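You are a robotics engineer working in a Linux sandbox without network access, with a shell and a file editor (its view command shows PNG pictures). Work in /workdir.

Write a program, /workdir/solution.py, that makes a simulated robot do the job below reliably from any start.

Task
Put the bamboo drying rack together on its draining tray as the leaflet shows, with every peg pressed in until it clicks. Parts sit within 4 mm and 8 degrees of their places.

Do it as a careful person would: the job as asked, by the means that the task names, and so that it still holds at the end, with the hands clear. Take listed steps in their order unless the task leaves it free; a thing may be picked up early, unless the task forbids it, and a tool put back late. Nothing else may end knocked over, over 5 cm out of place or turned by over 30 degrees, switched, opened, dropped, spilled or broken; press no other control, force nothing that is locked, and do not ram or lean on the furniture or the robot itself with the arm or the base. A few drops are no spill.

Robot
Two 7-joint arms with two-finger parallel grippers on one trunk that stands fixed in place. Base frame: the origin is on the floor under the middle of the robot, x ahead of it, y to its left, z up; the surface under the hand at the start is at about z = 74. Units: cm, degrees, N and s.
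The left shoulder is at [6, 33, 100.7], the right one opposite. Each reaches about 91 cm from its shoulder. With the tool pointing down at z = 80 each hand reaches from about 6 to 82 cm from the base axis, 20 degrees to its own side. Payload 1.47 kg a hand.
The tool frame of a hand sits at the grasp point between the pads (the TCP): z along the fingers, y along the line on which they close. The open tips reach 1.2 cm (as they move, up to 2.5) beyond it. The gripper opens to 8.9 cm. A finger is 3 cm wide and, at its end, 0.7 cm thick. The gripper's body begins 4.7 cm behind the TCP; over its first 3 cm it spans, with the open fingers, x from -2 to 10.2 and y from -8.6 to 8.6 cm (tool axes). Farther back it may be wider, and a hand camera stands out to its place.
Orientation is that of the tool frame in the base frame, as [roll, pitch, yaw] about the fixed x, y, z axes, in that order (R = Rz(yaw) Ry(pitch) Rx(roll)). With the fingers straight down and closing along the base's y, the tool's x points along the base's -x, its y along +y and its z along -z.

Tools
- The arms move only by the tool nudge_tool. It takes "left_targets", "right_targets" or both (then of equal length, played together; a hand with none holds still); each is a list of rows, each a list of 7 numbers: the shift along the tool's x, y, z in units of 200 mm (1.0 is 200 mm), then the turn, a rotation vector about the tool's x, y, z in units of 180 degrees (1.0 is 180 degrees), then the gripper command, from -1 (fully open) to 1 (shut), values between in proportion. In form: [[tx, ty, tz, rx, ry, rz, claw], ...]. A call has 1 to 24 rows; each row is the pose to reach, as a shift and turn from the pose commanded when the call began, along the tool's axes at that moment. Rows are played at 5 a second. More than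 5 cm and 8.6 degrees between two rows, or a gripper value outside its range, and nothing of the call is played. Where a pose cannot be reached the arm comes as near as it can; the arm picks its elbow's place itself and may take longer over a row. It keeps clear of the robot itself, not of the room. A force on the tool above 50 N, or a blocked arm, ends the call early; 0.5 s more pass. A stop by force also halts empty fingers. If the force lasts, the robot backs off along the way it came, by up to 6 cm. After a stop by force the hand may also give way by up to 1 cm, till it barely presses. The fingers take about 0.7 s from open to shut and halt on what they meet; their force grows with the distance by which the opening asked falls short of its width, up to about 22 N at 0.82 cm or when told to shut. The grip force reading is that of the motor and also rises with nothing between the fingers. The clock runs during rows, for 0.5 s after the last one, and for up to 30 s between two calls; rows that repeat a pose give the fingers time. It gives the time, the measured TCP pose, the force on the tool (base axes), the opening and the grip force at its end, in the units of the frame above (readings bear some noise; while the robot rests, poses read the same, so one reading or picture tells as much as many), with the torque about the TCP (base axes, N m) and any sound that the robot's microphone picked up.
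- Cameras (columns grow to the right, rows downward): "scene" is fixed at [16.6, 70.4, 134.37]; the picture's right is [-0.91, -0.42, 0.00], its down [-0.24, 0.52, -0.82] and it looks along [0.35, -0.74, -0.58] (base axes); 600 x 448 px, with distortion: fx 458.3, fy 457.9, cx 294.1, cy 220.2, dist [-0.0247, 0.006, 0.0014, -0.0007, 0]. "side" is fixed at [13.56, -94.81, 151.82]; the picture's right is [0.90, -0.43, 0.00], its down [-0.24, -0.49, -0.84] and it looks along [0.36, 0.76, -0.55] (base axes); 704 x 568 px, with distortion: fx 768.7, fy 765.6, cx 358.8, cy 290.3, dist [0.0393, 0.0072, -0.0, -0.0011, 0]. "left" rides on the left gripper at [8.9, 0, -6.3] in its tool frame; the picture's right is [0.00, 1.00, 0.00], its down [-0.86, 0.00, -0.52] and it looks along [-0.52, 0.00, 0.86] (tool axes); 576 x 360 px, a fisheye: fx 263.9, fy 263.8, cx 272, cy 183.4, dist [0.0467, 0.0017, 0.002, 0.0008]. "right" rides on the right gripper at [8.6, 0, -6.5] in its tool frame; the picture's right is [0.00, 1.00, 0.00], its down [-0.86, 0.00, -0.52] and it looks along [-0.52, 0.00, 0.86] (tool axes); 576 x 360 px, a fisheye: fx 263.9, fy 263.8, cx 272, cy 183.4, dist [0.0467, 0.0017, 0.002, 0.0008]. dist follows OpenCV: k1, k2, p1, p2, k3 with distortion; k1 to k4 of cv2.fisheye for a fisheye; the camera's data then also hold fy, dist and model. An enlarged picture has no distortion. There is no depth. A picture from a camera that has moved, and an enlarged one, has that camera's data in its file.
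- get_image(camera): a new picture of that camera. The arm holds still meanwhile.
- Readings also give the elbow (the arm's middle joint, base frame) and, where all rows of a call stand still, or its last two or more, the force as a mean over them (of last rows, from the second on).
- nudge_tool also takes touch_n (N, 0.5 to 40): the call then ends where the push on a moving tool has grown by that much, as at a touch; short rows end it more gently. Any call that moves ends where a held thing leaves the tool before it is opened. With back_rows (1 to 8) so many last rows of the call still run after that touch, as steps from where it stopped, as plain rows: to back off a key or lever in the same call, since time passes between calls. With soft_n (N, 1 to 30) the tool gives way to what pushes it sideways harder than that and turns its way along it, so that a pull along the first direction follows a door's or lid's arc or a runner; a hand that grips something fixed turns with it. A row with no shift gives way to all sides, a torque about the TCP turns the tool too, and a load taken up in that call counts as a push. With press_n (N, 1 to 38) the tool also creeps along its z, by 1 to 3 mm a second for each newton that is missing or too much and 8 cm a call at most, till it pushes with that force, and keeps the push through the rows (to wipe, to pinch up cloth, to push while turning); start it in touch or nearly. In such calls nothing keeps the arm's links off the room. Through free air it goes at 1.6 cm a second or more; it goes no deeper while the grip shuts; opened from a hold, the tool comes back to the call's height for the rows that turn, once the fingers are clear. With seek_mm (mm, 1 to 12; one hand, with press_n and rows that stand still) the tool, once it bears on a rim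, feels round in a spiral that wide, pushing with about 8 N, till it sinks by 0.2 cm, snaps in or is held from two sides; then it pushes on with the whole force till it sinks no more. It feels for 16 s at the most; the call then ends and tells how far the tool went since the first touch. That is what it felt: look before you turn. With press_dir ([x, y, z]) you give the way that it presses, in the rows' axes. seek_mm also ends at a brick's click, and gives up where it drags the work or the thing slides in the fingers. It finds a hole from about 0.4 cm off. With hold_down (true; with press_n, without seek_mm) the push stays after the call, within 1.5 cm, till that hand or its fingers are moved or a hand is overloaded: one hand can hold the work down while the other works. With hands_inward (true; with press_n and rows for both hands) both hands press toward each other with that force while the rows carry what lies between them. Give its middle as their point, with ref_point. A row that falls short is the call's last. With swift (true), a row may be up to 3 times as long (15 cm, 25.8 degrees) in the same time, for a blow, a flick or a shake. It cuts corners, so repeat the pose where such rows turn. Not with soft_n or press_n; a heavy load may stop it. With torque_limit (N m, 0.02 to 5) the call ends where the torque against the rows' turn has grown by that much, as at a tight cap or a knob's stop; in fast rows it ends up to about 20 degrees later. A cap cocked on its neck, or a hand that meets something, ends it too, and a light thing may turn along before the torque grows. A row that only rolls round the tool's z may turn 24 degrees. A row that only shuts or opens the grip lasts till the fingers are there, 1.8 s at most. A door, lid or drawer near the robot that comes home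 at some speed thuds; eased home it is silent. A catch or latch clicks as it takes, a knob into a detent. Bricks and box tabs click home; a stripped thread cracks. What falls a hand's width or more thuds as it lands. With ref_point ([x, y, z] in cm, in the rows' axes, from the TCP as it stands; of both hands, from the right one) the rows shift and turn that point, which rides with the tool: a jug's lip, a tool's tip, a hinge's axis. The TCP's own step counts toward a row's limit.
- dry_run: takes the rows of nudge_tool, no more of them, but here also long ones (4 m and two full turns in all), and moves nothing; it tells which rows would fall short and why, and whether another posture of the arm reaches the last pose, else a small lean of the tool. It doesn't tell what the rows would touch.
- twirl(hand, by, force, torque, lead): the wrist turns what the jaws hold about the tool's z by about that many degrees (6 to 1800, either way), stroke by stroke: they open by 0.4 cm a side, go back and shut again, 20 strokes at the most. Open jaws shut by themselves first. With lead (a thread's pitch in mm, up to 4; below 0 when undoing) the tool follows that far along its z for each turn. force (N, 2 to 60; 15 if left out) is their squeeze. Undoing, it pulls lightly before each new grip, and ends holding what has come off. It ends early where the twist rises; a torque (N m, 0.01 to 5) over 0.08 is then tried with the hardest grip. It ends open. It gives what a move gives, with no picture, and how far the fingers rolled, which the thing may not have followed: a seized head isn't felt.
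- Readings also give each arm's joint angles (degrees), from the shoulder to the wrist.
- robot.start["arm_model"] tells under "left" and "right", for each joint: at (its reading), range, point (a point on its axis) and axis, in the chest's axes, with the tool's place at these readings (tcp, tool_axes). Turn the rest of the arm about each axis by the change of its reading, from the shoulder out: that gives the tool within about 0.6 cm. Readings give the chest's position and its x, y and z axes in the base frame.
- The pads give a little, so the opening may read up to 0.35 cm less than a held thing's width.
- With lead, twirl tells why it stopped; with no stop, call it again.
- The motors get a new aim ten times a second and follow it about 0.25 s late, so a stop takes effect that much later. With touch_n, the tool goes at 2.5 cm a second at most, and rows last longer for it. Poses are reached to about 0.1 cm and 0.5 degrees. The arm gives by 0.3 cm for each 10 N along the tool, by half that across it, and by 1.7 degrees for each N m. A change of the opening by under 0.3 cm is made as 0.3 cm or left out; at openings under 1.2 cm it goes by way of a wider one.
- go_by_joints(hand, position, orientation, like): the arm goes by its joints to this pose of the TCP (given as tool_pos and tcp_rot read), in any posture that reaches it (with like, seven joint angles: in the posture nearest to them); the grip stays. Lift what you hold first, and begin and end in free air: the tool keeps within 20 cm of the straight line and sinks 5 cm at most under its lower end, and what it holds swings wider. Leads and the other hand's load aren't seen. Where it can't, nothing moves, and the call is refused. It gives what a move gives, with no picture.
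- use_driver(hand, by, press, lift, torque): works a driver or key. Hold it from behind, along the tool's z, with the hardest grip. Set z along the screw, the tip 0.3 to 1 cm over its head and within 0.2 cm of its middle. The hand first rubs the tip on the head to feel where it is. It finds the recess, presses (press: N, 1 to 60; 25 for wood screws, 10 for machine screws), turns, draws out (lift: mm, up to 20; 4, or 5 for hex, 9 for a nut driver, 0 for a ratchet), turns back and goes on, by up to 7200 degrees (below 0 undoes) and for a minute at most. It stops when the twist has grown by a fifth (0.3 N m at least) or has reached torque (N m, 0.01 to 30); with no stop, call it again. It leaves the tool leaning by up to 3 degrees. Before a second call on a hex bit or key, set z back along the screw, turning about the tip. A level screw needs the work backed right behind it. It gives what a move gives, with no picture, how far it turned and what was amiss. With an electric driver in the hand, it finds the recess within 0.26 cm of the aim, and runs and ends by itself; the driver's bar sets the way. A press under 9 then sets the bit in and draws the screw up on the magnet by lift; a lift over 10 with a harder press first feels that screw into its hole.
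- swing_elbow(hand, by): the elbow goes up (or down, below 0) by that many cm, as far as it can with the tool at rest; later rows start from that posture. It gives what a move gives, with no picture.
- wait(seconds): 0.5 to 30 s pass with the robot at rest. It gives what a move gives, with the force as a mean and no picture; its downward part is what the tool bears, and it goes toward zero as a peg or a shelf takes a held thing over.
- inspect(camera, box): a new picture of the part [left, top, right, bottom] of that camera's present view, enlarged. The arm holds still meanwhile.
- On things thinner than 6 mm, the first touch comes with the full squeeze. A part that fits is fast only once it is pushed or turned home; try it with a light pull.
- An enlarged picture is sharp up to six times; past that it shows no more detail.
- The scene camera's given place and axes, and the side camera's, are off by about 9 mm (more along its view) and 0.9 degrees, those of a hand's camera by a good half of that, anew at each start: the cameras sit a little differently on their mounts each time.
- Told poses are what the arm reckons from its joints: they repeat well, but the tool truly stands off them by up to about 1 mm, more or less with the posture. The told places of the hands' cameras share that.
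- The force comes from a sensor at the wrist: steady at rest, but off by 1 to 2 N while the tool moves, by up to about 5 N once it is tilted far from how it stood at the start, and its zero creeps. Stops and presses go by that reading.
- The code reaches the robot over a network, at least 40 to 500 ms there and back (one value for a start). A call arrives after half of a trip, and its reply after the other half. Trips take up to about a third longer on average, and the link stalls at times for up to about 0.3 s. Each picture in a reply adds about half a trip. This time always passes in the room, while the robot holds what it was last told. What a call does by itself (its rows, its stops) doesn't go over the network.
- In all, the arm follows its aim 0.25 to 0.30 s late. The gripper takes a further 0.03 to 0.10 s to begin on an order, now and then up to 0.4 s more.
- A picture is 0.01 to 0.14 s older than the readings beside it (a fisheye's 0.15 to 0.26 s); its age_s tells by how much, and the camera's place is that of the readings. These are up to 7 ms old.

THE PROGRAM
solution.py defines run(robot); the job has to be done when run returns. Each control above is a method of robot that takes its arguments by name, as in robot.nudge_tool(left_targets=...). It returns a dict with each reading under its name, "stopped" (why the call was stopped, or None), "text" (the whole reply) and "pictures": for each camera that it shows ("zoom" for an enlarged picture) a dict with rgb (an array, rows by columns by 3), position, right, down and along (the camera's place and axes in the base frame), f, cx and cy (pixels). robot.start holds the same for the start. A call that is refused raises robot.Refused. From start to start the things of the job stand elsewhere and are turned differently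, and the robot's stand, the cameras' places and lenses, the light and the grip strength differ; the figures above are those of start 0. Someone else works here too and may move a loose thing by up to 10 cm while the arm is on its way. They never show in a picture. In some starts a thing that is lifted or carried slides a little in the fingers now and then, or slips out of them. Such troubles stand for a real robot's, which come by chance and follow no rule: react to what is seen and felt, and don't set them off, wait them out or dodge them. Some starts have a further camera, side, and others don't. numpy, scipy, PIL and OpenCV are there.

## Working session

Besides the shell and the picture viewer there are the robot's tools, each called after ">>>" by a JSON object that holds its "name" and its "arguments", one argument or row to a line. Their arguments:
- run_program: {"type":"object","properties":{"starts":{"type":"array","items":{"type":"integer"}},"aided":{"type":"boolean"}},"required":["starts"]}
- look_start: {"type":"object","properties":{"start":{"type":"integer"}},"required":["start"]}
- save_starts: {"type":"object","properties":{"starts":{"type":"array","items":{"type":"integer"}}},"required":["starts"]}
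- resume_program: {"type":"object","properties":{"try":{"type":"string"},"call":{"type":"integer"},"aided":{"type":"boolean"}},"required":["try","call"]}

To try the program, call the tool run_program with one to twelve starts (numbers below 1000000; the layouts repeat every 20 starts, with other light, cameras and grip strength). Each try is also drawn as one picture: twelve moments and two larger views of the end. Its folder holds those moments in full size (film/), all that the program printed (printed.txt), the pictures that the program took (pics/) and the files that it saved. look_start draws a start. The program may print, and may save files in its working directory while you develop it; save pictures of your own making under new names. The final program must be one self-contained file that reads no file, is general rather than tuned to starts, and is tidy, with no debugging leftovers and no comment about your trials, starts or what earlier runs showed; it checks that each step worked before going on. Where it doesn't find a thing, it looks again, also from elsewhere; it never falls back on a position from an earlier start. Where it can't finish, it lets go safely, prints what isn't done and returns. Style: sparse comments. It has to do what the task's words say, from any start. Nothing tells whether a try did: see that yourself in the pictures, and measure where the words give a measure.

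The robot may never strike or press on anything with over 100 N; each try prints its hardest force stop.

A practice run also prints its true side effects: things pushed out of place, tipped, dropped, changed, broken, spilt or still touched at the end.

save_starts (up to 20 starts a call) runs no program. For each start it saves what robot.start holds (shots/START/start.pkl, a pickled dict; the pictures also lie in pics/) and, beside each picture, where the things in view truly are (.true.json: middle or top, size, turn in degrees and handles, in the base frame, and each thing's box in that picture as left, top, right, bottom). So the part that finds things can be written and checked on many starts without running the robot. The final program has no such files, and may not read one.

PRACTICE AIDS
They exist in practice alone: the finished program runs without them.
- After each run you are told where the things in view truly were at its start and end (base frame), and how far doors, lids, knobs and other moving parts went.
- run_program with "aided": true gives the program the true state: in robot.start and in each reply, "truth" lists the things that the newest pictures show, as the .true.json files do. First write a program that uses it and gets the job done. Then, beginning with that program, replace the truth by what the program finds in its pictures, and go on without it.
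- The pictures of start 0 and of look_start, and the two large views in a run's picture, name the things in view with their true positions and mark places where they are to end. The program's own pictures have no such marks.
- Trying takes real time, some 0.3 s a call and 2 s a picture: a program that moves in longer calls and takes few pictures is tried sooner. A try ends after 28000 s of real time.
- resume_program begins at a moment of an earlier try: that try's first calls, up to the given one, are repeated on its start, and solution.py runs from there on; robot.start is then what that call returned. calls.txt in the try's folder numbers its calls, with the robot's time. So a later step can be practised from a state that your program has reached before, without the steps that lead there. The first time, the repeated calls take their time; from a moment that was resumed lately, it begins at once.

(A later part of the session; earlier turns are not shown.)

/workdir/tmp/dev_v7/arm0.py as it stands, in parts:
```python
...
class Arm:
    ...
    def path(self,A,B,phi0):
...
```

View /workdir/tmp/a.png

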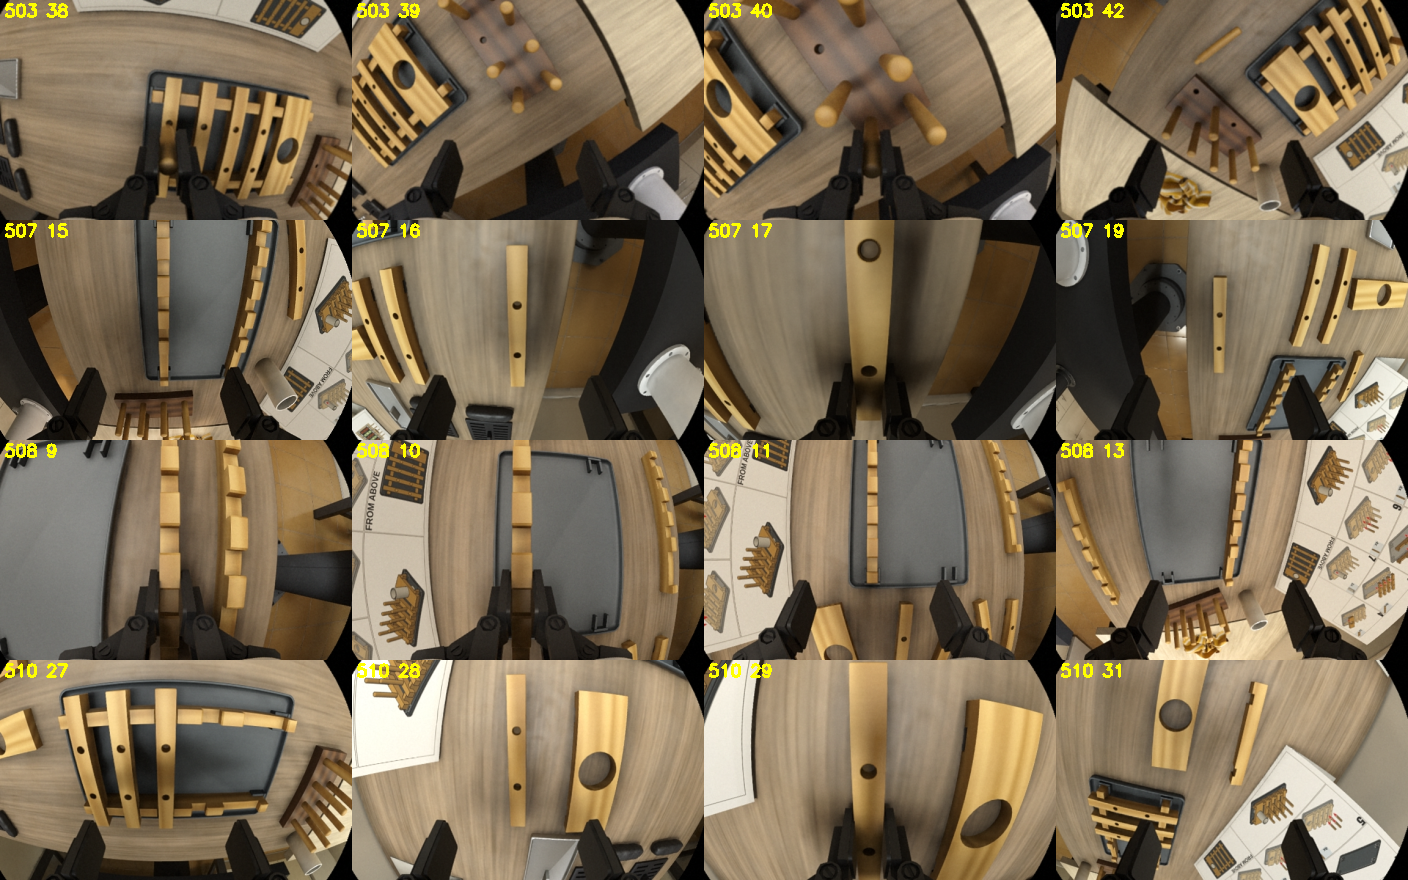

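View /workdir/tmp/b.png

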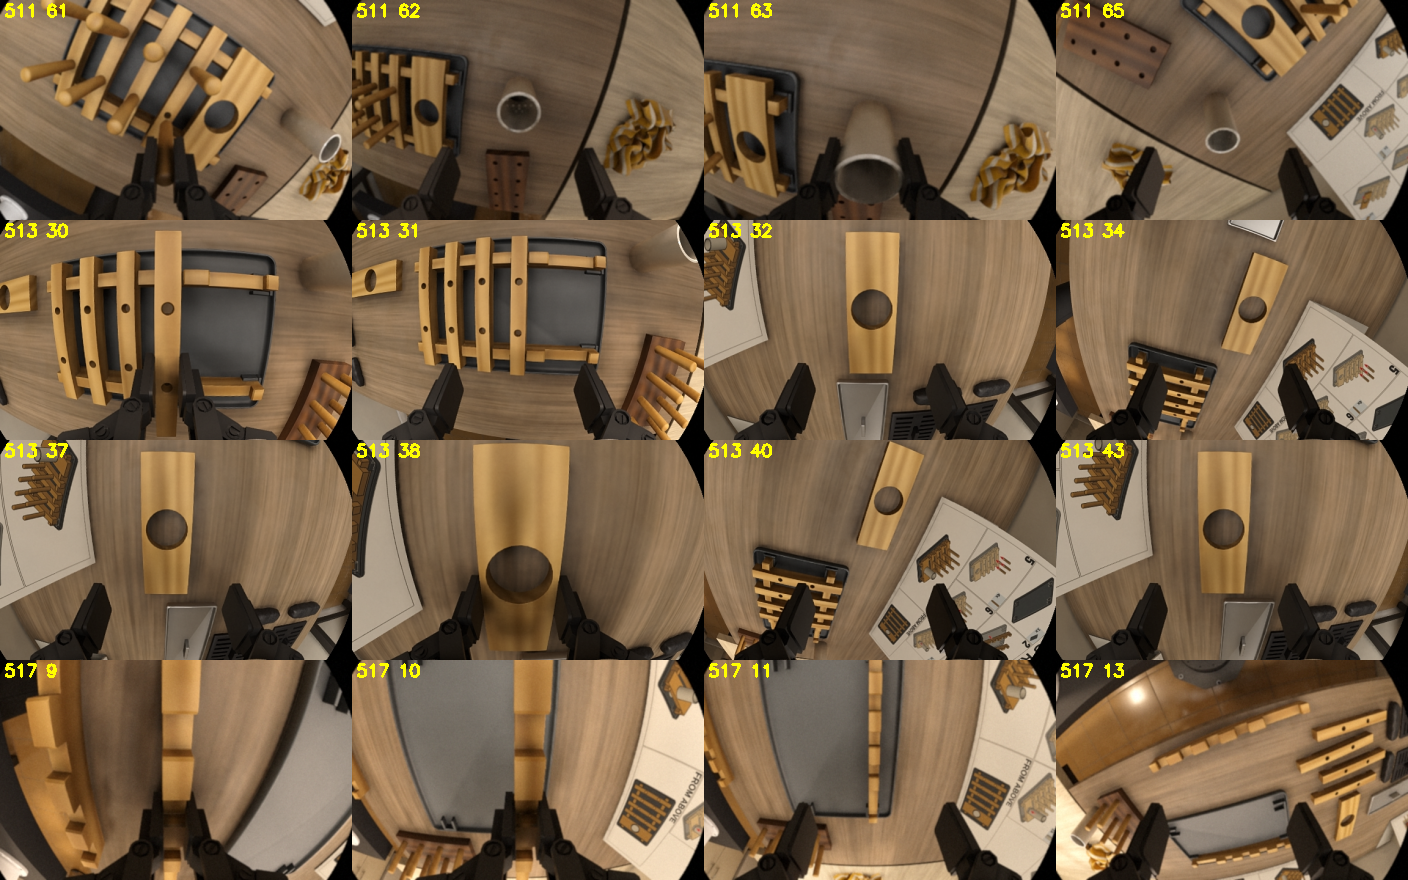

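>>> {"name": "run_program", "arguments": {
  "starts": [7304,18228,40411,91238,123452,250013,377775,481217,600019,777700]
}}

```text
start 7304: the program ran to its end; ended at 624 s after 278 calls; force stops 0; side effects: none; picture: runs/028_start7304/film.png
truly, at the start (base frame, cm): notched rail middle [50.9, 6.2, 75.6], turned -84.0 degrees; notched rail middle [56.3, 8.4, 75.6], turned -86.0 degrees; drilled slat middle [50.4, 33.7, 75.0], turned 7.0 degrees; drilled slat middle [56.9, 35.2, 75.0], turned -10.0 degrees; drilled slat middle [62.9, 32.3, 75.0], turned -2.0 degrees; drilled slat middle [70.5, 31.3, 75.0], turned 6.0 degrees; cup shelf middle [78.8, 32.0, 74.8], turned 166.0 degrees; chopstick cup middle [81.3, -14.5, 79.0], turned -127.0 degrees; bamboo peg middle [57.2, -15.5, 79.1], turned -90.0 degrees; bamboo peg middle [57.2, -20.0, 79.1], turned -90.0 degrees; bamboo peg middle [61.6, -15.5, 79.1], turned -90.0 degrees; bamboo peg middle [61.6, -20.0, 79.1], turned -90.0 degrees; bamboo peg middle [66.0, -15.5, 79.1], turned -90.0 degrees; bamboo peg middle [66.0, -20.0, 79.1], turned -90.0 degrees; bamboo peg middle [70.4, -15.5, 79.1], turned -90.0 degrees; bamboo peg middle [70.4, -20.0, 79.1], turned -90.0 degrees
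truly, at the end (base frame, cm): notched rail middle [76.2, 6.3, 76.0], turned -90.0 degrees; notched rail middle [64.2, 6.3, 76.0], turned -90.0 degrees; drilled slat middle [70.1, 8.1, 77.2], turned 90.0 degrees; drilled slat middle [70.1, 16.9, 77.2], turned -90.0 degrees; drilled slat middle [70.1, 3.7, 77.2], turned -90.0 degrees; drilled slat middle [70.1, 12.5, 77.2], turned 90.0 degrees; cup shelf middle [70.2, -2.5, 77.0], turned 90.0 degrees; chopstick cup middle [70.3, -2.3, 79.4], turned -109.0 degrees; bamboo peg middle [73.1, 16.9, 81.5], turned -84.0 degrees; bamboo peg middle [67.1, 12.5, 81.5], turned -12.0 degrees; bamboo peg middle [67.1, 16.9, 81.5], turned -93.0 degrees; bamboo peg middle [73.1, 8.1, 81.5], turned -24.0 degrees; bamboo peg middle [73.1, 12.5, 81.5], turned -36.0 degrees; bamboo peg middle [67.1, 3.8, 81.5], turned -11.0 degrees; bamboo peg middle [67.1, 8.1, 81.5], turned -47.0 degrees; bamboo peg middle [73.1, 3.7, 81.5], turned -24.0 degrees
The rack is assembled.

start 18228: the program ran to its end; ended at 621 s after 296 calls; force stops 0; side effects: none; picture: runs/028_start18228/film.png
truly, at the start (base frame, cm): notched rail middle [50.7, -3.0, 75.6], turned 92.0 degrees; notched rail middle [55.9, -3.3, 75.6], turned -84.0 degrees; drilled slat middle [49.4, 27.3, 75.0], turned 1.0 degrees; drilled slat middle [55.4, 26.3, 75.0], turned 17.0 degrees; drilled slat middle [64.9, 28.4, 75.0], turned -15.0 degrees; drilled slat middle [71.5, 26.0, 75.0], turned 177.0 degrees; cup shelf middle [81.4, 26.5, 74.8], turned -166.0 degrees; chopstick cup middle [83.1, -21.2, 79.0], turned 27.0 degrees; bamboo peg middle [61.9, -23.6, 79.1], turned -69.0 degrees; bamboo peg middle [63.5, -27.8, 79.1], turned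 -69.0 degrees; bamboo peg middle [66.0, -22.0, 79.1], turned -69.0 degrees; bamboo peg middle [67.6, -26.2, 79.1], turned -69.0 degrees; bamboo peg middle [70.1, -20.4, 79.1], turned -69.0 degrees; bamboo peg middle [71.7, -24.6, 79.1], turned -69.0 degrees; bamboo peg middle [74.2, -18.8, 79.1], turned -69.0 degrees; bamboo peg middle [75.8, -23.0, 79.1], turned -69.0 degrees
truly, at the end (base frame, cm): notched rail middle [64.2, 1.3, 76.0], turned -90.0 degrees; notched rail middle [76.2, 1.3, 76.0], turned -90.0 degrees; drilled slat middle [70.1, 3.2, 77.2], turned 90.0 degrees; drilled slat middle [70.1, 11.9, 77.2], turned 90.0 degrees; drilled slat middle [70.1, 7.6, 77.2], turned -90.0 degrees; drilled slat middle [70.1, -1.2, 77.2], turned -90.0 degrees; cup shelf middle [70.2, -7.5, 77.0], turned -90.0 degrees; chopstick cup middle [70.2, -7.5, 79.4], turned 45.0 degrees; bamboo peg middle [73.1, 11.9, 81.5], turned -3.0 degrees; bamboo peg middle [67.1, -1.2, 81.5], turned -28.0 degrees; bamboo peg middle [67.1, 11.9, 81.5], turned 21.0 degrees; bamboo peg middle [73.1, 7.5, 81.5], turned -39.0 degrees; bamboo peg middle [73.1, 3.2, 81.5], turned 9.0 degrees; bamboo peg middle [67.1, 7.6, 81.5], turned -15.0 degrees; bamboo peg middle [67.1, 3.2, 81.5], turned -15.0 degrees; bamboo peg middle [73.1, -1.2, 81.5], turned -16.0 degrees
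The rack is assembled.

start 40411: the program ran to its end; ended at 702 s after 314 calls; force stops 0; side effects: none; picture: runs/028_start40411/film.png
truly, at the start (base frame, cm): notched rail middle [48.9, 3.8, 75.6], turned -91.0 degrees; notched rail middle [57.2, 2.7, 75.6], turned -91.0 degrees; drilled slat middle [50.4, 33.8, 75.0], turned -178.0 degrees; drilled slat middle [55.5, 29.3, 75.0], turned -9.0 degrees; drilled slat middle [61.6, 35.9, 75.0], turned -6.0 degrees; drilled slat middle [71.3, 32.3, 75.0], turned -9.0 degrees; cup shelf middle [79.9, 32.8, 74.8], turned -178.0 degrees; chopstick cup middle [75.9, -16.2, 79.0], turned 115.0 degrees; bamboo peg middle [48.9, -16.8, 79.1], turned -81.0 degrees; bamboo peg middle [49.6, -21.3, 79.1], turned -81.0 degrees; bamboo peg middle [53.3, -16.1, 79.1], turned -81.0 degrees; bamboo peg middle [54.0, -20.6, 79.1], turned -81.0 degrees; bamboo peg middle [57.6, -15.4, 79.1], turned -81.0 degrees; bamboo peg middle [58.3, -19.9, 79.1], turned -81.0 degrees; bamboo peg middle [62.0, -14.8, 79.1], turned -81.0 degrees; bamboo peg middle [62.7, -19.2, 79.1], turned -81.0 degrees
truly, at the end (base frame, cm): notched rail middle [76.2, 6.3, 76.0], turned -90.0 degrees; notched rail middle [64.2, 6.3, 76.0], turned -90.0 degrees; drilled slat middle [70.1, 3.7, 77.2], turned -90.0 degrees; drilled slat middle [70.1, 8.1, 77.2], turned -90.0 degrees; drilled slat middle [70.1, 16.9, 77.2], turned -90.0 degrees; drilled slat middle [70.1, 12.5, 77.2], turned -90.0 degrees; cup shelf middle [70.2, -2.5, 77.0], turned -90.0 degrees; chopstick cup middle [70.2, -2.5, 79.4], turned 134.0 degrees; bamboo peg middle [67.1, 3.7, 81.5], turned -15.0 degrees; bamboo peg middle [73.1, 3.7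, 81.5], turned -51.0 degrees; bamboo peg middle [73.1, 12.5, 81.5], turned -3.0 degrees; bamboo peg middle [73.1, 8.1, 81.5], turned -40.0 degrees; bamboo peg middle [67.1, 16.9, 81.5], turned -99.0 degrees; bamboo peg middle [67.1, 12.5, 81.5], turned -16.0 degrees; bamboo peg middle [73.1, 16.9, 81.5], turned -75.0 degrees; bamboo peg middle [67.1, 8.1, 81.5], turned -27.0 degrees
The rack is assembled.

start 91238: the program ran to its end; ended at 1014 s after 427 calls; force stops 0; side effects: none; picture: runs/028_start91238/film.png
truly, at the start (base frame, cm): notched rail middle [49.4, -13.3, 75.6], turned -92.0 degrees; notched rail middle [55.1, -9.9, 75.6], turned -82.0 degrees; drilled slat middle [48.1, 21.4, 75.0], turned -4.0 degrees; drilled slat middle [54.0, 19.7, 75.0], turned 2.0 degrees; drilled slat middle [61.2, 17.7, 75.0], turned -8.0 degrees; drilled slat middle [68.2, 17.8, 75.0], turned 169.0 degrees; cup shelf middle [77.7, 17.2, 74.8], turned 12.0 degrees; chopstick cup middle [76.9, -32.3, 79.0], turned 138.0 degrees; bamboo peg middle [51.9, -30.2, 79.1], turned -90.0 degrees; bamboo peg middle [51.8, -34.7, 79.1], turned -90.0 degrees; bamboo peg middle [56.3, -30.2, 79.1], turned -90.0 degrees; bamboo peg middle [56.2, -34.7, 79.1], turned -90.0 degrees; bamboo peg middle [60.7, -30.2, 79.1], turned -90.0 degrees; bamboo peg middle [60.6, -34.7, 79.1], turned -90.0 degrees; bamboo peg middle [65.1, -30.3, 79.1], turned -90.0 degrees; bamboo peg middle [65.0, -34.8, 79.1], turned -90.0 degrees
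truly, at the end (base frame, cm): notched rail middle [76.2, -8.8, 76.0], turned -90.0 degrees; notched rail middle [64.2, -8.8, 76.0], turned -90.0 degrees; drilled slat middle [70.1, -2.7, 77.2], turned 90.0 degrees; drilled slat middle [70.1, 1.8, 77.2], turned 90.0 degrees; drilled slat middle [70.2, -7.1, 77.2], turned 90.0 degrees; drilled slat middle [70.2, -11.5, 77.2], turned -90.0 degrees; cup shelf middle [70.2, -17.6, 77.0], turned 90.0 degrees; chopstick cup middle [70.3, -17.5, 79.4], turned 165.0 degrees; bamboo peg middle [67.1, 1.8, 81.5], turned -11.0 degrees; bamboo peg middle [73.2, -11.5, 81.5], turned -27.0 degrees; bamboo peg middle [73.1, 1.8, 81.5], turned -24.0 degrees; bamboo peg middle [67.2, -7.1, 81.5], turned -84.0 degrees; bamboo peg middle [67.2, -11.5, 81.5], turned -154.0 degrees; bamboo peg middle [73.1, -2.7, 81.6], turned -49.0 degrees; bamboo peg middle [67.1, -2.7, 81.5], turned -49.0 degrees; bamboo peg middle [73.2, -7.1, 81.5], turned -36.0 degrees
The rack is assembled.

start 123452: the program ran to its end; ended at 713 s after 299 calls; force stops 0; side effects: none; picture: runs/028_start123452/film.png
truly, at the start (base frame, cm): notched rail middle [45.1, 6.3, 75.6], turned -90.0 degrees; notched rail middle [48.3, 7.4, 75.6], turned 89.0 degrees; drilled slat middle [41.5, 24.3, 75.0], turned -179.0 degrees; drilled slat middle [48.7, 31.6, 75.0], turned 5.0 degrees; drilled slat middle [56.7, 35.1, 75.0], turned -177.0 degrees; drilled slat middle [63.5, 35.4, 75.0], turned -10.0 degrees; cup shelf middle [80.2, 29.3, 74.8], turned -172.0 degrees; chopstick cup middle [68.2, -15.5, 79.0], turned 2.0 degrees; bamboo peg middle [47.9, -15.2, 79.1], turned -118.0 degrees; bamboo peg middle [45.8, -19.1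, 79.1], turned -118.0 degrees; bamboo peg middle [51.8, -17.2, 79.1], turned -118.0 degrees; bamboo peg middle [49.7, -21.2, 79.1], turned -118.0 degrees; bamboo peg middle [55.7, -19.3, 79.1], turned -118.0 degrees; bamboo peg middle [53.6, -23.3, 79.1], turned -118.0 degrees; bamboo peg middle [59.6, -21.4, 79.1], turned -118.0 degrees; bamboo peg middle [57.5, -25.3, 79.1], turned -118.0 degrees
truly, at the end (base frame, cm): notched rail middle [71.2, 6.4, 76.0], turned -90.0 degrees; notched rail middle [59.2, 6.3, 76.0], turned -90.0 degrees; drilled slat middle [65.2, 17.0, 77.2], turned -90.0 degrees; drilled slat middle [65.2, 8.2, 77.2], turned 90.0 degrees; drilled slat middle [65.2, 3.8, 77.2], turned -90.0 degrees; drilled slat middle [65.2, 12.6, 77.2], turned -90.0 degrees; cup shelf middle [65.1, -2.4, 77.0], turned -90.0 degrees; chopstick cup middle [65.1, -2.4, 79.4], turned 151.0 degrees; bamboo peg middle [68.2, 8.2, 81.5], turned -64.0 degrees; bamboo peg middle [62.2, 8.2, 81.5], turned -75.0 degrees; bamboo peg middle [62.2, 17.0, 81.5], turned -28.0 degrees; bamboo peg middle [68.2, 17.0, 81.5], turned -136.0 degrees; bamboo peg middle [68.2, 12.6, 81.5], turned -63.0 degrees; bamboo peg middle [62.2, 12.6, 81.5], turned -63.0 degrees; bamboo peg middle [62.2, 3.8, 81.5], turned -99.0 degrees; bamboo peg middle [68.2, 3.8, 81.5], turned -87.0 degrees
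The rack is assembled.

start 250013: the program ran to its end; ended at 680 s after 293 calls; force stops 0; side effects: none; picture: runs/028_start250013/film.png
truly, at the start (base frame, cm): notched rail middle [44.8, -3.8, 75.6], turned -93.0 degrees; notched rail middle [52.9, -2.6, 75.6], turned -90.0 degrees; drilled slat middle [44.0, 20.7, 75.0], turned -6.0 degrees; drilled slat middle [49.1, 20.6, 75.0], turned 0.0 degrees; drilled slat middle [78.3, 13.7, 75.0], turned -3.0 degrees; drilled slat middle [59.6, 27.7, 75.0], turned -142.0 degrees; cup shelf middle [70.9, 29.2, 74.8], turned 0.0 degrees; chopstick cup middle [73.4, -19.0, 79.0], turned 25.0 degrees; bamboo peg middle [46.8, -21.3, 79.1], turned -95.0 degrees; bamboo peg middle [46.4, -25.8, 79.1], turned -95.0 degrees; bamboo peg middle [51.2, -21.7, 79.1], turned -95.0 degrees; bamboo peg middle [50.8, -26.2, 79.1], turned -95.0 degrees; bamboo peg middle [55.6, -22.1, 79.1], turned -95.0 degrees; bamboo peg middle [55.2, -26.6, 79.1], turned -95.0 degrees; bamboo peg middle [60.0, -22.5, 79.1], turned -95.0 degrees; bamboo peg middle [59.6, -27.0, 79.1], turned -95.0 degrees
truly, at the end (base frame, cm): notched rail middle [71.3, 1.3, 76.0], turned -90.0 degrees; notched rail middle [59.3, 1.4, 76.0], turned -90.0 degrees; drilled slat middle [65.3, 3.2, 77.2], turned 90.0 degrees; drilled slat middle [65.3, 7.5, 77.2], turned 90.0 degrees; drilled slat middle [65.3, -1.2, 77.2], turned 90.0 degrees; drilled slat middle [65.3, 12.0, 77.2], turned -90.0 degrees; cup shelf middle [65.3, -7.4, 77.0], turned 90.0 degrees; chopstick cup middle [65.4, -7.5, 79.4], turned 19.0 degrees; bamboo peg middle [62.3, 12.0, 81.5], turned -66.0 degrees; bamboo peg middle [62.3, 7.5, 81.5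], turned -41.0 degrees; bamboo peg middle [68.3, 7.5, 81.5], turned -42.0 degrees; bamboo peg middle [68.2, 3.2, 81.6], turned -55.0 degrees; bamboo peg middle [62.2, 3.2, 81.5], turned -78.0 degrees; bamboo peg middle [68.2, -1.2, 81.5], turned -42.0 degrees; bamboo peg middle [68.3, 11.9, 81.5], turned -54.0 degrees; bamboo peg middle [62.2, -1.2, 81.5], turned -65.0 degrees
The rack is assembled.

start 377775: the program ran to its end; ended at 1516 s after 475 calls; force stops 0; side effects: none; picture: runs/028_start377775/film.png
truly, at the start (base frame, cm): notched rail middle [50.8, -25.2, 75.6], turned -10.0 degrees; notched rail middle [39.0, 5.2, 75.6], turned -94.0 degrees; drilled slat middle [34.2, 33.0, 75.0], turned 1.0 degrees; drilled slat middle [37.9, 30.1, 75.0], turned 1.0 degrees; drilled slat middle [46.5, 36.2, 75.0], turned -174.0 degrees; drilled slat middle [51.0, 31.8, 75.0], turned 1.0 degrees; cup shelf middle [58.2, 32.6, 74.8], turned -180.0 degrees; chopstick cup middle [59.2, -14.3, 79.0], turned 48.0 degrees; bamboo peg middle [34.3, -12.7, 79.1], turned -96.0 degrees; bamboo peg middle [33.8, -17.2, 79.1], turned -96.0 degrees; bamboo peg middle [38.7, -13.2, 79.1], turned -96.0 degrees; bamboo peg middle [38.2, -17.7, 79.1], turned -96.0 degrees; bamboo peg middle [43.1, -13.7, 79.1], turned -96.0 degrees; bamboo peg middle [42.6, -18.2, 79.1], turned -96.0 degrees; bamboo peg middle [47.4, -14.2, 79.1], turned -96.0 degrees; bamboo peg middle [46.9, -18.7, 79.1], turned -96.0 degrees
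truly, at the end (base frame, cm): notched rail middle [49.2, 6.3, 76.0], turned -90.0 degrees; notched rail middle [61.2, 6.3, 76.0], turned -90.0 degrees; drilled slat middle [55.2, 3.7, 77.2], turned 90.0 degrees; drilled slat middle [55.2, 8.1, 77.2], turned 90.0 degrees; drilled slat middle [55.1, 12.5, 77.2], turned -90.0 degrees; drilled slat middle [55.1, 16.9, 77.2], turned 90.0 degrees; cup shelf middle [55.2, -2.5, 77.0], turned -90.0 degrees; chopstick cup middle [55.3, -2.5, 79.4], turned 66.0 degrees; bamboo peg middle [58.2, 8.1, 81.5], turned -102.0 degrees; bamboo peg middle [58.1, 12.5, 81.5], turned -5.0 degrees; bamboo peg middle [58.1, 16.9, 81.5], turned 15.0 degrees; bamboo peg middle [52.1, 16.9, 81.5], turned 42.0 degrees; bamboo peg middle [58.3, 3.7, 81.5], turned -99.0 degrees; bamboo peg middle [52.1, 8.1, 81.5], turned -68.0 degrees; bamboo peg middle [52.2, 3.7, 81.5], turned -49.0 degrees; bamboo peg middle [52.1, 12.5, 81.5], turned 65.0 degrees
The rack is assembled.

start 481217: the program ran to its end; ended at 901 s after 334 calls; force stops 0; side effects: none; picture: runs/028_start481217/film.png
truly, at the start (base frame, cm): notched rail middle [39.0, -7.9, 75.6], turned -81.0 degrees; notched rail middle [31.7, -2.2, 75.6], turned 93.0 degrees; drilled slat middle [36.4, 20.5, 75.0], turned 1.0 degrees; drilled slat middle [40.8, 16.8, 75.0], turned 5.0 degrees; drilled slat middle [45.3, 21.3, 75.0], turned 2.0 degrees; drilled slat middle [50.4, 19.3, 75.0], turned 1.0 degrees; cup shelf middle [62.7, 21.5, 74.8], turned -88.0 degrees; chopstick cup middle [38.7, -39.5, 79.0], turned -57.0 degrees; bamboo peg middle [36.5, -28.0, 79.1], turned -90.0 degrees; bamboo peg middle [36.5, -32.5, 79.1], turned -90.0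 degrees; bamboo peg middle [40.9, -28.0, 79.1], turned -90.0 degrees; bamboo peg middle [40.9, -32.5, 79.1], turned -90.0 degrees; bamboo peg middle [45.3, -28.0, 79.1], turned -90.0 degrees; bamboo peg middle [45.3, -32.5, 79.1], turned -90.0 degrees; bamboo peg middle [49.7, -28.0, 79.1], turned -90.0 degrees; bamboo peg middle [49.7, -32.5, 79.1], turned -90.0 degrees
truly, at the end (base frame, cm): notched rail middle [61.2, -8.7, 76.0], turned -90.0 degrees; notched rail middle [49.2, -8.7, 76.0], turned -90.0 degrees; drilled slat middle [55.3, -2.4, 77.2], turned 90.0 degrees; drilled slat middle [55.3, 1.9, 77.2], turned 90.0 degrees; drilled slat middle [55.1, -6.9, 77.2], turned 90.0 degrees; drilled slat middle [55.2, -11.3, 77.2], turned 90.0 degrees; cup shelf middle [55.3, -17.5, 77.0], turned -90.0 degrees; chopstick cup middle [55.4, -17.5, 79.4], turned -27.0 degrees; bamboo peg middle [49.2, -23.9, 74.6], turned -88.0 degrees; bamboo peg middle [58.2, -11.3, 81.5], turned -72.0 degrees; bamboo peg middle [58.1, -6.9, 81.5], turned -72.0 degrees; bamboo peg middle [52.3, -2.4, 81.5], turned -61.0 degrees; bamboo peg middle [58.3, -2.4, 81.5], turned -61.0 degrees; bamboo peg middle [52.1, -6.9, 81.5], turned -60.0 degrees; bamboo peg middle [58.3, 1.9, 81.5], turned -60.0 degrees; bamboo peg middle [52.3, 1.9, 81.5], turned -60.0 degrees
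Not done: near peg of slat 4

start 600019: the program ran to its end; ended at 830 s after 383 calls; force stops 0; side effects: none; picture: runs/028_start600019/film.png
truly, at the start (base frame, cm): notched rail middle [35.0, -2.6, 75.6], turned 81.0 degrees; notched rail middle [42.3, -4.9, 75.6], turned -89.0 degrees; drilled slat middle [35.8, 21.7, 75.0], turned -166.0 degrees; drilled slat middle [42.3, 21.1, 75.0], turned -2.0 degrees; drilled slat middle [47.8, 21.6, 75.0], turned -1.0 degrees; drilled slat middle [56.9, 22.0, 75.0], turned 168.0 degrees; cup shelf middle [70.8, 27.6, 74.8], turned -99.0 degrees; chopstick cup middle [36.6, -36.0, 79.0], turned 145.0 degrees; bamboo peg middle [38.0, -25.0, 79.1], turned -84.0 degrees; bamboo peg middle [38.5, -29.5, 79.1], turned -84.0 degrees; bamboo peg middle [42.4, -24.5, 79.1], turned -84.0 degrees; bamboo peg middle [42.9, -29.0, 79.1], turned -84.0 degrees; bamboo peg middle [46.8, -24.1, 79.1], turned -84.0 degrees; bamboo peg middle [47.3, -28.5, 79.1], turned -84.0 degrees; bamboo peg middle [51.2, -23.6, 79.1], turned -84.0 degrees; bamboo peg middle [51.6, -28.1, 79.1], turned -84.0 degrees
truly, at the end (base frame, cm): notched rail middle [49.2, -3.6, 76.0], turned -90.0 degrees; notched rail middle [61.2, -3.6, 76.0], turned -90.0 degrees; drilled slat middle [55.3, 7.0, 77.2], turned -90.0 degrees; drilled slat middle [55.3, 2.6, 77.2], turned 90.0 degrees; drilled slat middle [55.2, -1.8, 77.2], turned 90.0 degrees; drilled slat middle [55.3, -6.2, 77.2], turned -90.0 degrees; cup shelf middle [55.2, -12.4, 77.0], turned -90.0 degrees; chopstick cup middle [55.3, -12.4, 79.4], turned -176.0 degrees; bamboo peg middle [52.2, -1.8, 81.5], turned -65.0 degrees; bamboo peg middle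 [52.2, -6.2, 81.5], turned -53.0 degrees; bamboo peg middle [58.2, -1.8, 81.5], turned -66.0 degrees; bamboo peg middle [52.3, 7.0, 81.5], turned -42.0 degrees; bamboo peg middle [58.3, 7.0, 81.5], turned -66.0 degrees; bamboo peg middle [58.3, -6.2, 81.5], turned -67.0 degrees; bamboo peg middle [58.3, 2.6, 81.5], turned -66.0 degrees; bamboo peg middle [52.3, 2.6, 81.5], turned -53.0 degrees
The rack is assembled.

start 777700: the program ran to its end; ended at 611 s after 283 calls; force stops 0; side effects: none; picture: runs/028_start777700/film.png
truly, at the start (base frame, cm): notched rail middle [38.6, -1.6, 75.6], turned -85.0 degrees; notched rail middle [45.3, 3.5, 75.6], turned -81.0 degrees; drilled slat middle [40.7, 29.5, 75.0], turned -1.0 degrees; drilled slat middle [46.4, 28.0, 75.0], turned -3.0 degrees; drilled slat middle [52.5, 25.6, 75.0], turned 4.0 degrees; drilled slat middle [57.8, 26.6, 75.0], turned 2.0 degrees; cup shelf middle [69.3, 24.1, 74.8], turned -84.0 degrees; chopstick cup middle [76.6, -10.1, 79.0], turned -35.0 degrees; bamboo peg middle [49.9, -25.7, 79.1], turned -81.0 degrees; bamboo peg middle [50.6, -30.2, 79.1], turned -81.0 degrees; bamboo peg middle [54.3, -25.0, 79.1], turned -81.0 degrees; bamboo peg middle [55.0, -29.5, 79.1], turned -81.0 degrees; bamboo peg middle [58.6, -24.3, 79.1], turned -81.0 degrees; bamboo peg middle [59.3, -28.7, 79.1], turned -81.0 degrees; bamboo peg middle [62.9, -23.6, 79.1], turned -81.0 degrees; bamboo peg middle [63.7, -28.0, 79.1], turned -81.0 degrees
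truly, at the end (base frame, cm): notched rail middle [54.3, 1.3, 76.0], turned -90.0 degrees; notched rail middle [66.3, 1.3, 76.0], turned -90.0 degrees; drilled slat middle [60.3, 7.5, 77.2], turned 90.0 degrees; drilled slat middle [60.2, 3.1, 77.2], turned 90.0 degrees; drilled slat middle [60.3, 11.9, 77.2], turned 90.0 degrees; drilled slat middle [60.4, -1.3, 77.2], turned 90.0 degrees; cup shelf middle [60.4, -7.5, 77.0], turned -90.0 degrees; chopstick cup middle [60.5, -7.4, 79.4], turned -66.0 degrees; bamboo peg middle [63.3, 11.9, 81.5], turned -27.0 degrees; bamboo peg middle [57.3, 11.9, 81.5], turned 69.0 degrees; bamboo peg middle [63.2, 3.1, 81.5], turned -63.0 degrees; bamboo peg middle [57.2, 3.1, 81.5], turned -51.0 degrees; bamboo peg middle [63.3, 7.5, 81.5], turned -3.0 degrees; bamboo peg middle [57.3, 7.5, 81.5], turned -26.0 degrees; bamboo peg middle [63.4, -1.3, 81.5], turned -27.0 degrees; bamboo peg middle [57.4, -1.3, 81.5], turned -50.0 degrees
The rack is assembled.
```

```bash
cd /workdir; cat > tmp/pics.py <<'EOF'
import glob,os,cv2,json,sys,numpy as np
r=sys.argv[1]
fs=[f for f in sorted(glob.glob(f'runs/{r}/pics/*.png')) if not os.path.basename(f).startswith('000')]
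if len(sys.argv)==2:
    print(' '.join(f"{i}:{os.path.basename(f)[:5]}{np.round(json.load(open(f[:-3]+'json'))['position']).astype(int).tolist()}".replace(' ','') for i,f in enumerate(fs) if i>=8)); sys.exit()
ims=[]
for i in map(int,sys.argv[2:]):
    im=cv2.resize(cv2.imread(fs[i]),(448,280),interpolation=cv2.INTER_AREA); cv2.putText(im,f'{i}',(4,16),0,0.55,(0,255,255),2); ims.append(im)
while len(ims)%3: ims.append(ims[0]*0)
cv2.imwrite('tmp/a.png',np.vstack([np.hstack(ims[k:k+3]) for k in range(0,len(ims),3)]))
EOF
python tmp/pics.py 028_start481217
```

```text
8:032_r[38,1,92] 9:036_r[38,1,84] 10:039_r[61,0,92] 11:050_r[61,0,96] 12:052_r[32,7,92] 13:056_r[32,7,84] 14:060_r[49,-17,92] 15:068_r[49,-17,96] 16:073_l[42,8,92] 17:076_l[42,8,83] 18:079_l[64,2,89] 19:091_l[64,2,94] 20:093_l[37,12,91] 21:097_l[37,12,83] 22:099_l[64,-3,89] 23:106_l[64,-3,93] 24:108_l[46,13,91] 25:112_l[46,13,83] 26:114_l[64,-7,89] 27:121_l[64,-7,93] 28:123_l[51,11,91] 29:127_l[51,11,83] 30:131_l[58,15,99] 31:133_l[51,24,99] 32:137_l[47,12,99] 33:139_l[57,21,99] 34:142_l[50,11,91] 35:145_l[50,11,83] 36:147_l[64,-11,89] 37:154_l[64,-11,94] 38:156_l[69,22,93] 39:159_l[70,22,85] 40:162_l[62,-17,90] 41:168_l[61,-17,95] 42:172_r[54,-36,97] 43:175_r[54,-35,89] 44:177_r[66,-3,95] 45:190_r[54,-40,97] 46:194_r[54,-40,89] 47:196_r[60,-2,94] 48:209_r[50,-35,97] 49:212_r[50,-35,89] 50:214_r[66,-7,94] 51:230_r[46,-40,97] 52:233_r[46,-40,89] 53:236_r[60,-7,95] 54:248_r[46,-35,97] 55:251_r[46,-35,89] 56:254_r[65,-13,95] 57:265_r[50,-40,97] 58:268_r[50,-40,89] 59:271_r[60,-11,94] 60:282_r[41,-35,97] 61:285_r[41,-35,89] 62:289_r[54,-18,99] 63:291_r[43,-14,99] 64:294_r[47,-27,99] 65:296_r[49,-13,99] 66:299_r[41,-40,97] 67:302_r[41,-40,89] 68:304_r[65,-17,95] 69:316_r[58,-23,92] 70:324_r[60,-24,92] 71:327_r[56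,-22,99] 72:329_r[46,-18,99] 73:333_r[48,-31,99] 74:335_r[52,-17,99] 75:337_r[56,-22,99] 76:339_r[46,-18,99] 77:343_r[48,-31,99] 78:345_r[52,-17,99] 79:347_r[56,-22,99] 80:349_r[46,-18,99] 81:353_r[48,-31,99] 82:355_r[52,-17,99] 83:357_r[42,-48,98] 84:360_r[42,-48,90] 85:363_r[62,-23,95] 86:369_r[62,-23,98] 87:371_r[62,-5,99] 88:373_r[50,-4,99] 89:376_r[56,-16,99] 90:379_r[56,-2,99]
```

```bash
cd /workdir; python tmp/pics.py 028_start481217 61 62 63 64 69 70 71 72 73
```

```text
(no output)
```

View /workdir/tmp/a.png

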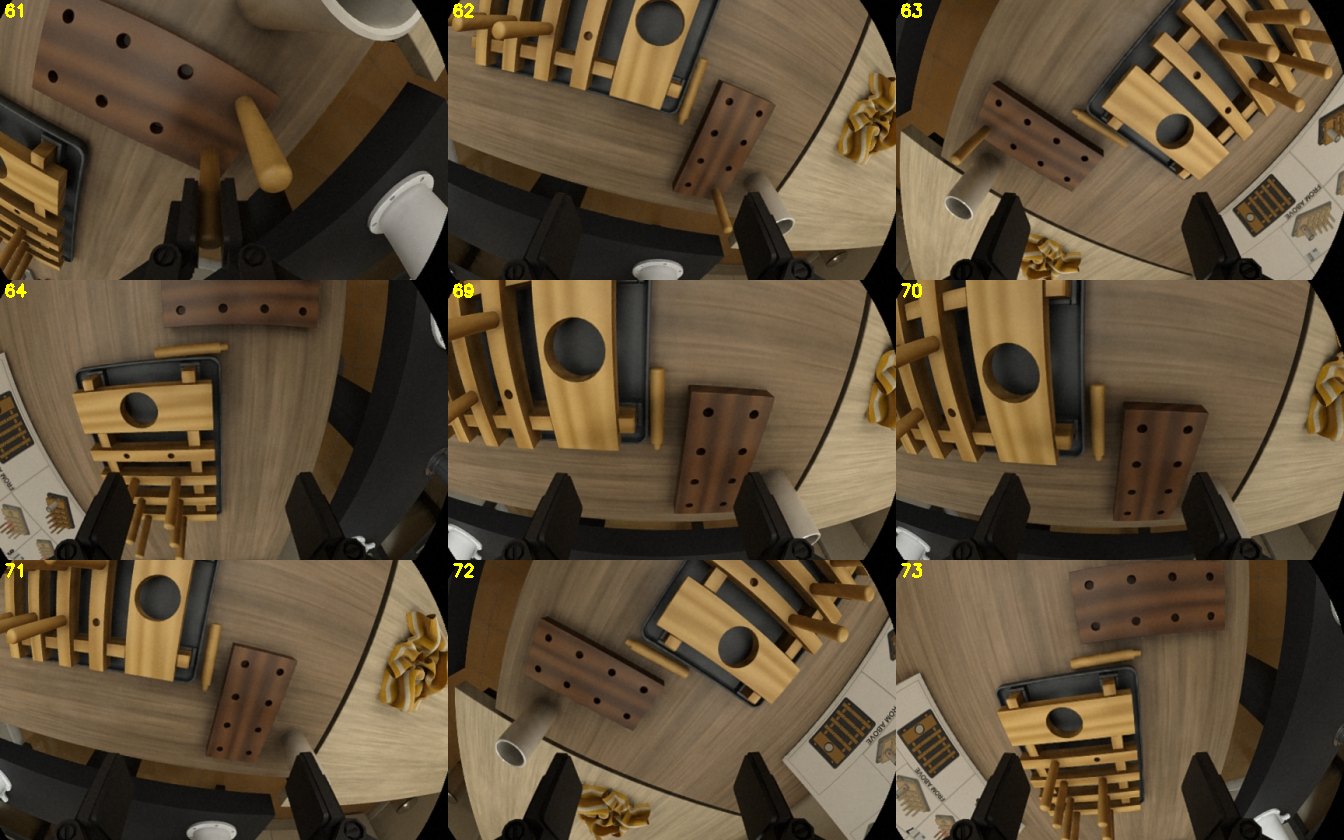

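```bash
cd /workdir; python tmp/pics.py 028_start377775; echo; python tmp/pics.py 028_start91238
```

```text
8:029_l[38,-4,92] 9:033_l[38,-4,84] 10:036_l[61,-2,92] 11:044_l[61,-3,96] 12:048_r[59,-27,92] 13:052_r[60,-27,84] 14:055_r[49,-3,92] 15:062_r[49,-3,96] 16:070_l[45,46,91] 17:077_l[53,36,99] 18:080_l[44,42,99] 19:083_l[44,29,99] 20:086_l[50,42,99] 21:089_l[51,23,91] 22:092_l[51,23,83] 23:095_l[64,17,89] 24:102_l[64,17,93] 25:104_l[42,23,91] 26:108_l[42,23,83] 27:110_l[64,12,89] 28:117_l[64,12,93] 29:119_l[38,20,91] 30:123_l[38,20,83] 31:125_l[65,8,89] 32:132_l[65,8,93] 33:134_l[62,5,99] 34:136_l[56,15,99] 35:140_l[50,3,99] 36:142_l[61,11,99] 37:145_l[34,24,91] 38:148_l[34,24,83] 39:150_l[64,3,89] 40:157_l[64,4,93] 41:159_l[58,24,91] 42:162_l[58,24,83] 43:165_l[64,-3,89] 44:171_l[64,-3,93] 45:176_r[41,-15,99] 46:179_r[44,-16,92] 47:181_r[58,22,97] 48:199_l[45,-23,97] 49:202_l[45,-23,89] 50:206_r[54,-8,99] 51:208_r[43,-7,99] 52:212_r[49,-18,99] 53:214_r[49,-4,99] 54:217_r[50,-18,99] 55:219_r[39,-14,99] 56:222_r[43,-27,99] 57:224_r[45,-13,99] 58:228_l[49,2,99] 59:230_l[45,13,99] 60:233_l[37,2,99] 61:235_l[50,8,99] 62:239_r[72,-18,99] 63:241_r[61,-14,99] 64:244_r[64,-27,99] 65:246_r[68,-13,99] 66:249_r[71,10,99] 67:251_r[55,8,99] 68:254_r[63,-3,99] 69:256_r[61,10,99] 70:260_l[50,32,99] 71:262_l[41,39,99] 72:265_l[41,26,99] 73:267_l[47,38,99] 74:269_l[72,32,99] 75:272_l[63,39,99] 76:275_l[63,26,99] 77:277_l[69,38,99] 78:280_r[43,-21,98] 79:283_r[44,-22,91] 80:286_r[51,24,96] 81:302_l[58,18,99] 82:304_l[51,27,99] 83:307_l[47,14,99] 84:310_l[56,24,99] 85:312_l[50,32,99] 86:314_l[41,39,99] 87:317_l[41,26,99] 88:319_l[47,38,99] 89:322_l[49,2,99] 90:324_l[45,13,99] 91:327_l[37,2,99] 92:329_l[50,8,99] 93:332_l[72,32,99] 94:334_l[63,39,99] 95:337_l[63,26,99] 96:339_l[69,38,99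] 97:341_l[72,3,99] 98:343_l[66,13,99] 99:346_l[60,1,99] 100:348_l[71,10,99] 101:352_r[50,-18,99] 102:354_r[39,-14,99] 103:357_r[43,-27,99] 104:359_r[45,-13,99] 105:361_r[72,-19,99] 106:364_r[62,-14,99] 107:367_r[64,-27,99] 108:369_r[68,-13,99] 109:371_r[39,-20,98] 110:374_r[41,-20,90] 111:376_r[59,19,96] 112:391_r[53,-25,97] 113:394_r[53,-25,89] 114:397_r[49,20,94] 115:411_r[40,-15,98] 116:414_r[41,-16,90] 117:417_r[65,6,96] 118:429_r[48,-25,97] 119:432_r[48,-25,89] 120:434_r[61,5,95] 121:445_r[51,-12,99] 122:447_r[40,-10,99] 123:450_r[46,-22,99] 124:452_r[46,-8,99] 125:455_r[45,-15,98] 126:458_r[47,-16,91] 127:460_r[66,-1,95] 128:472_r[51,-16,95] 129:476_r[53,-16,87] 130:478_r[39,-10,82] 131:480_l[39,8,102] 132:489_l[39,2,95] 133:492_l[52,-5,94] 134:504_r[65,-21,98] 135:507_r[65,-21,90] 136:509_r[63,-7,95] 137:515_r[63,-7,98] 138:518_l[61,3,99] 139:520_l[56,13,99] 140:523_l[50,2,99] 141:526_l[62,9,99]

8:033_r[49,-15,94] 9:037_r[50,-12,87] 10:040_r[76,-7,96] 11:048_r[76,-13,98] 12:050_r[54,-2,92] 13:054_r[54,-1,84] 14:057_r[64,0,92] 15:064_r[64,0,96] 16:068_l[54,14,93] 17:072_l[54,13,85] 18:074_l[77,2,91] 19:084_l[76,2,95] 20:086_l[48,17,93] 21:090_l[48,16,85] 22:092_l[75,-3,91] 23:099_l[74,-3,95] 24:101_l[61,17,94] 25:105_l[61,14,86] 26:107_l[74,-7,92] 27:114_l[71,-7,96] 28:117_l[69,20,94] 29:120_l[68,16,87] 30:122_l[72,-11,93] 31:129_l[68,-11,96] 32:131_l[77,21,94] 33:135_l[78,17,87] 34:139_l[79,14,99] 35:141_l[71,23,99] 36:145_l[68,10,99] 37:147_l[77,21,99] 38:150_l[76,21,94] 39:153_l[77,17,87] 40:155_l[71,-18,93] 41:162_l[66,-17,96] 42:166_r[58,-32,99] 43:170_r[61,-34,92] 44:172_r[78,4,97] 45:187_r[55,-35,98] 46:190_r[55,-37,91] 47:192_r[74,4,96] 48:207_r[62,-33,99] 49:211_r[64,-35,91] 50:215_r[72,-18,99] 51:217_r[62,-13,99] 52:221_r[65,-26,99] 53:223_r[68,-13,99]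 54:226_r[63,-37,99] 55:229_r[65,-38,92] 56:231_r[79,-2,97] 57:250_r[68,-36,98] 58:253_r[68,-37,91] 59:255_r[74,-5,96] 60:268_r[66,-38,99] 61:271_r[67,-40,92] 62:273_r[78,-8,97] 63:286_r[60,-40,98] 64:289_r[61,-41,90] 65:291_r[73,-12,96] 66:304_r[54,-40,98] 67:307_r[55,-41,91] 68:309_r[80,-9,96] 69:324_r[63,-27,92] 70:331_r[63,-23,91] 71:334_r[78,-27,99] 72:337_r[68,-21,99] 73:340_r[69,-34,99] 74:342_r[74,-21,99] 75:345_r[63,-26,92] 76:352_r[62,-23,91] 77:355_r[62,-24,92] 78:363_r[65,-24,92] 79:366_r[62,-24,91] 80:370_r[62,-24,83] 81:373_r[54,-18,79] 82:375_l[54,5,101] 83:384_l[54,-2,96] 84:386_l[70,-16,97] 85:412_r[83,-33,99] 86:415_r[84,-33,91] 87:417_r[76,-23,97] 88:424_r[76,-22,97] 89:432_r[75,-24,97] 90:440_r[75,-24,97] 91:451_r[83,-33,99] 92:453_r[84,-33,99] 93:456_r[85,-33,91] 94:458_r[76,-14,97] 95:465_r[75,-15,99] 96:467_r[77,-7,99] 97:469_r[61,-6,99] 98:472_r[66,-18,99] 99:474_r[72,-2,99]
```

```bash
cd /workdir; python tmp/pics.py 028_start377775 49 50 51 56 79 80 81 82 120
```

```text
(no output)
```

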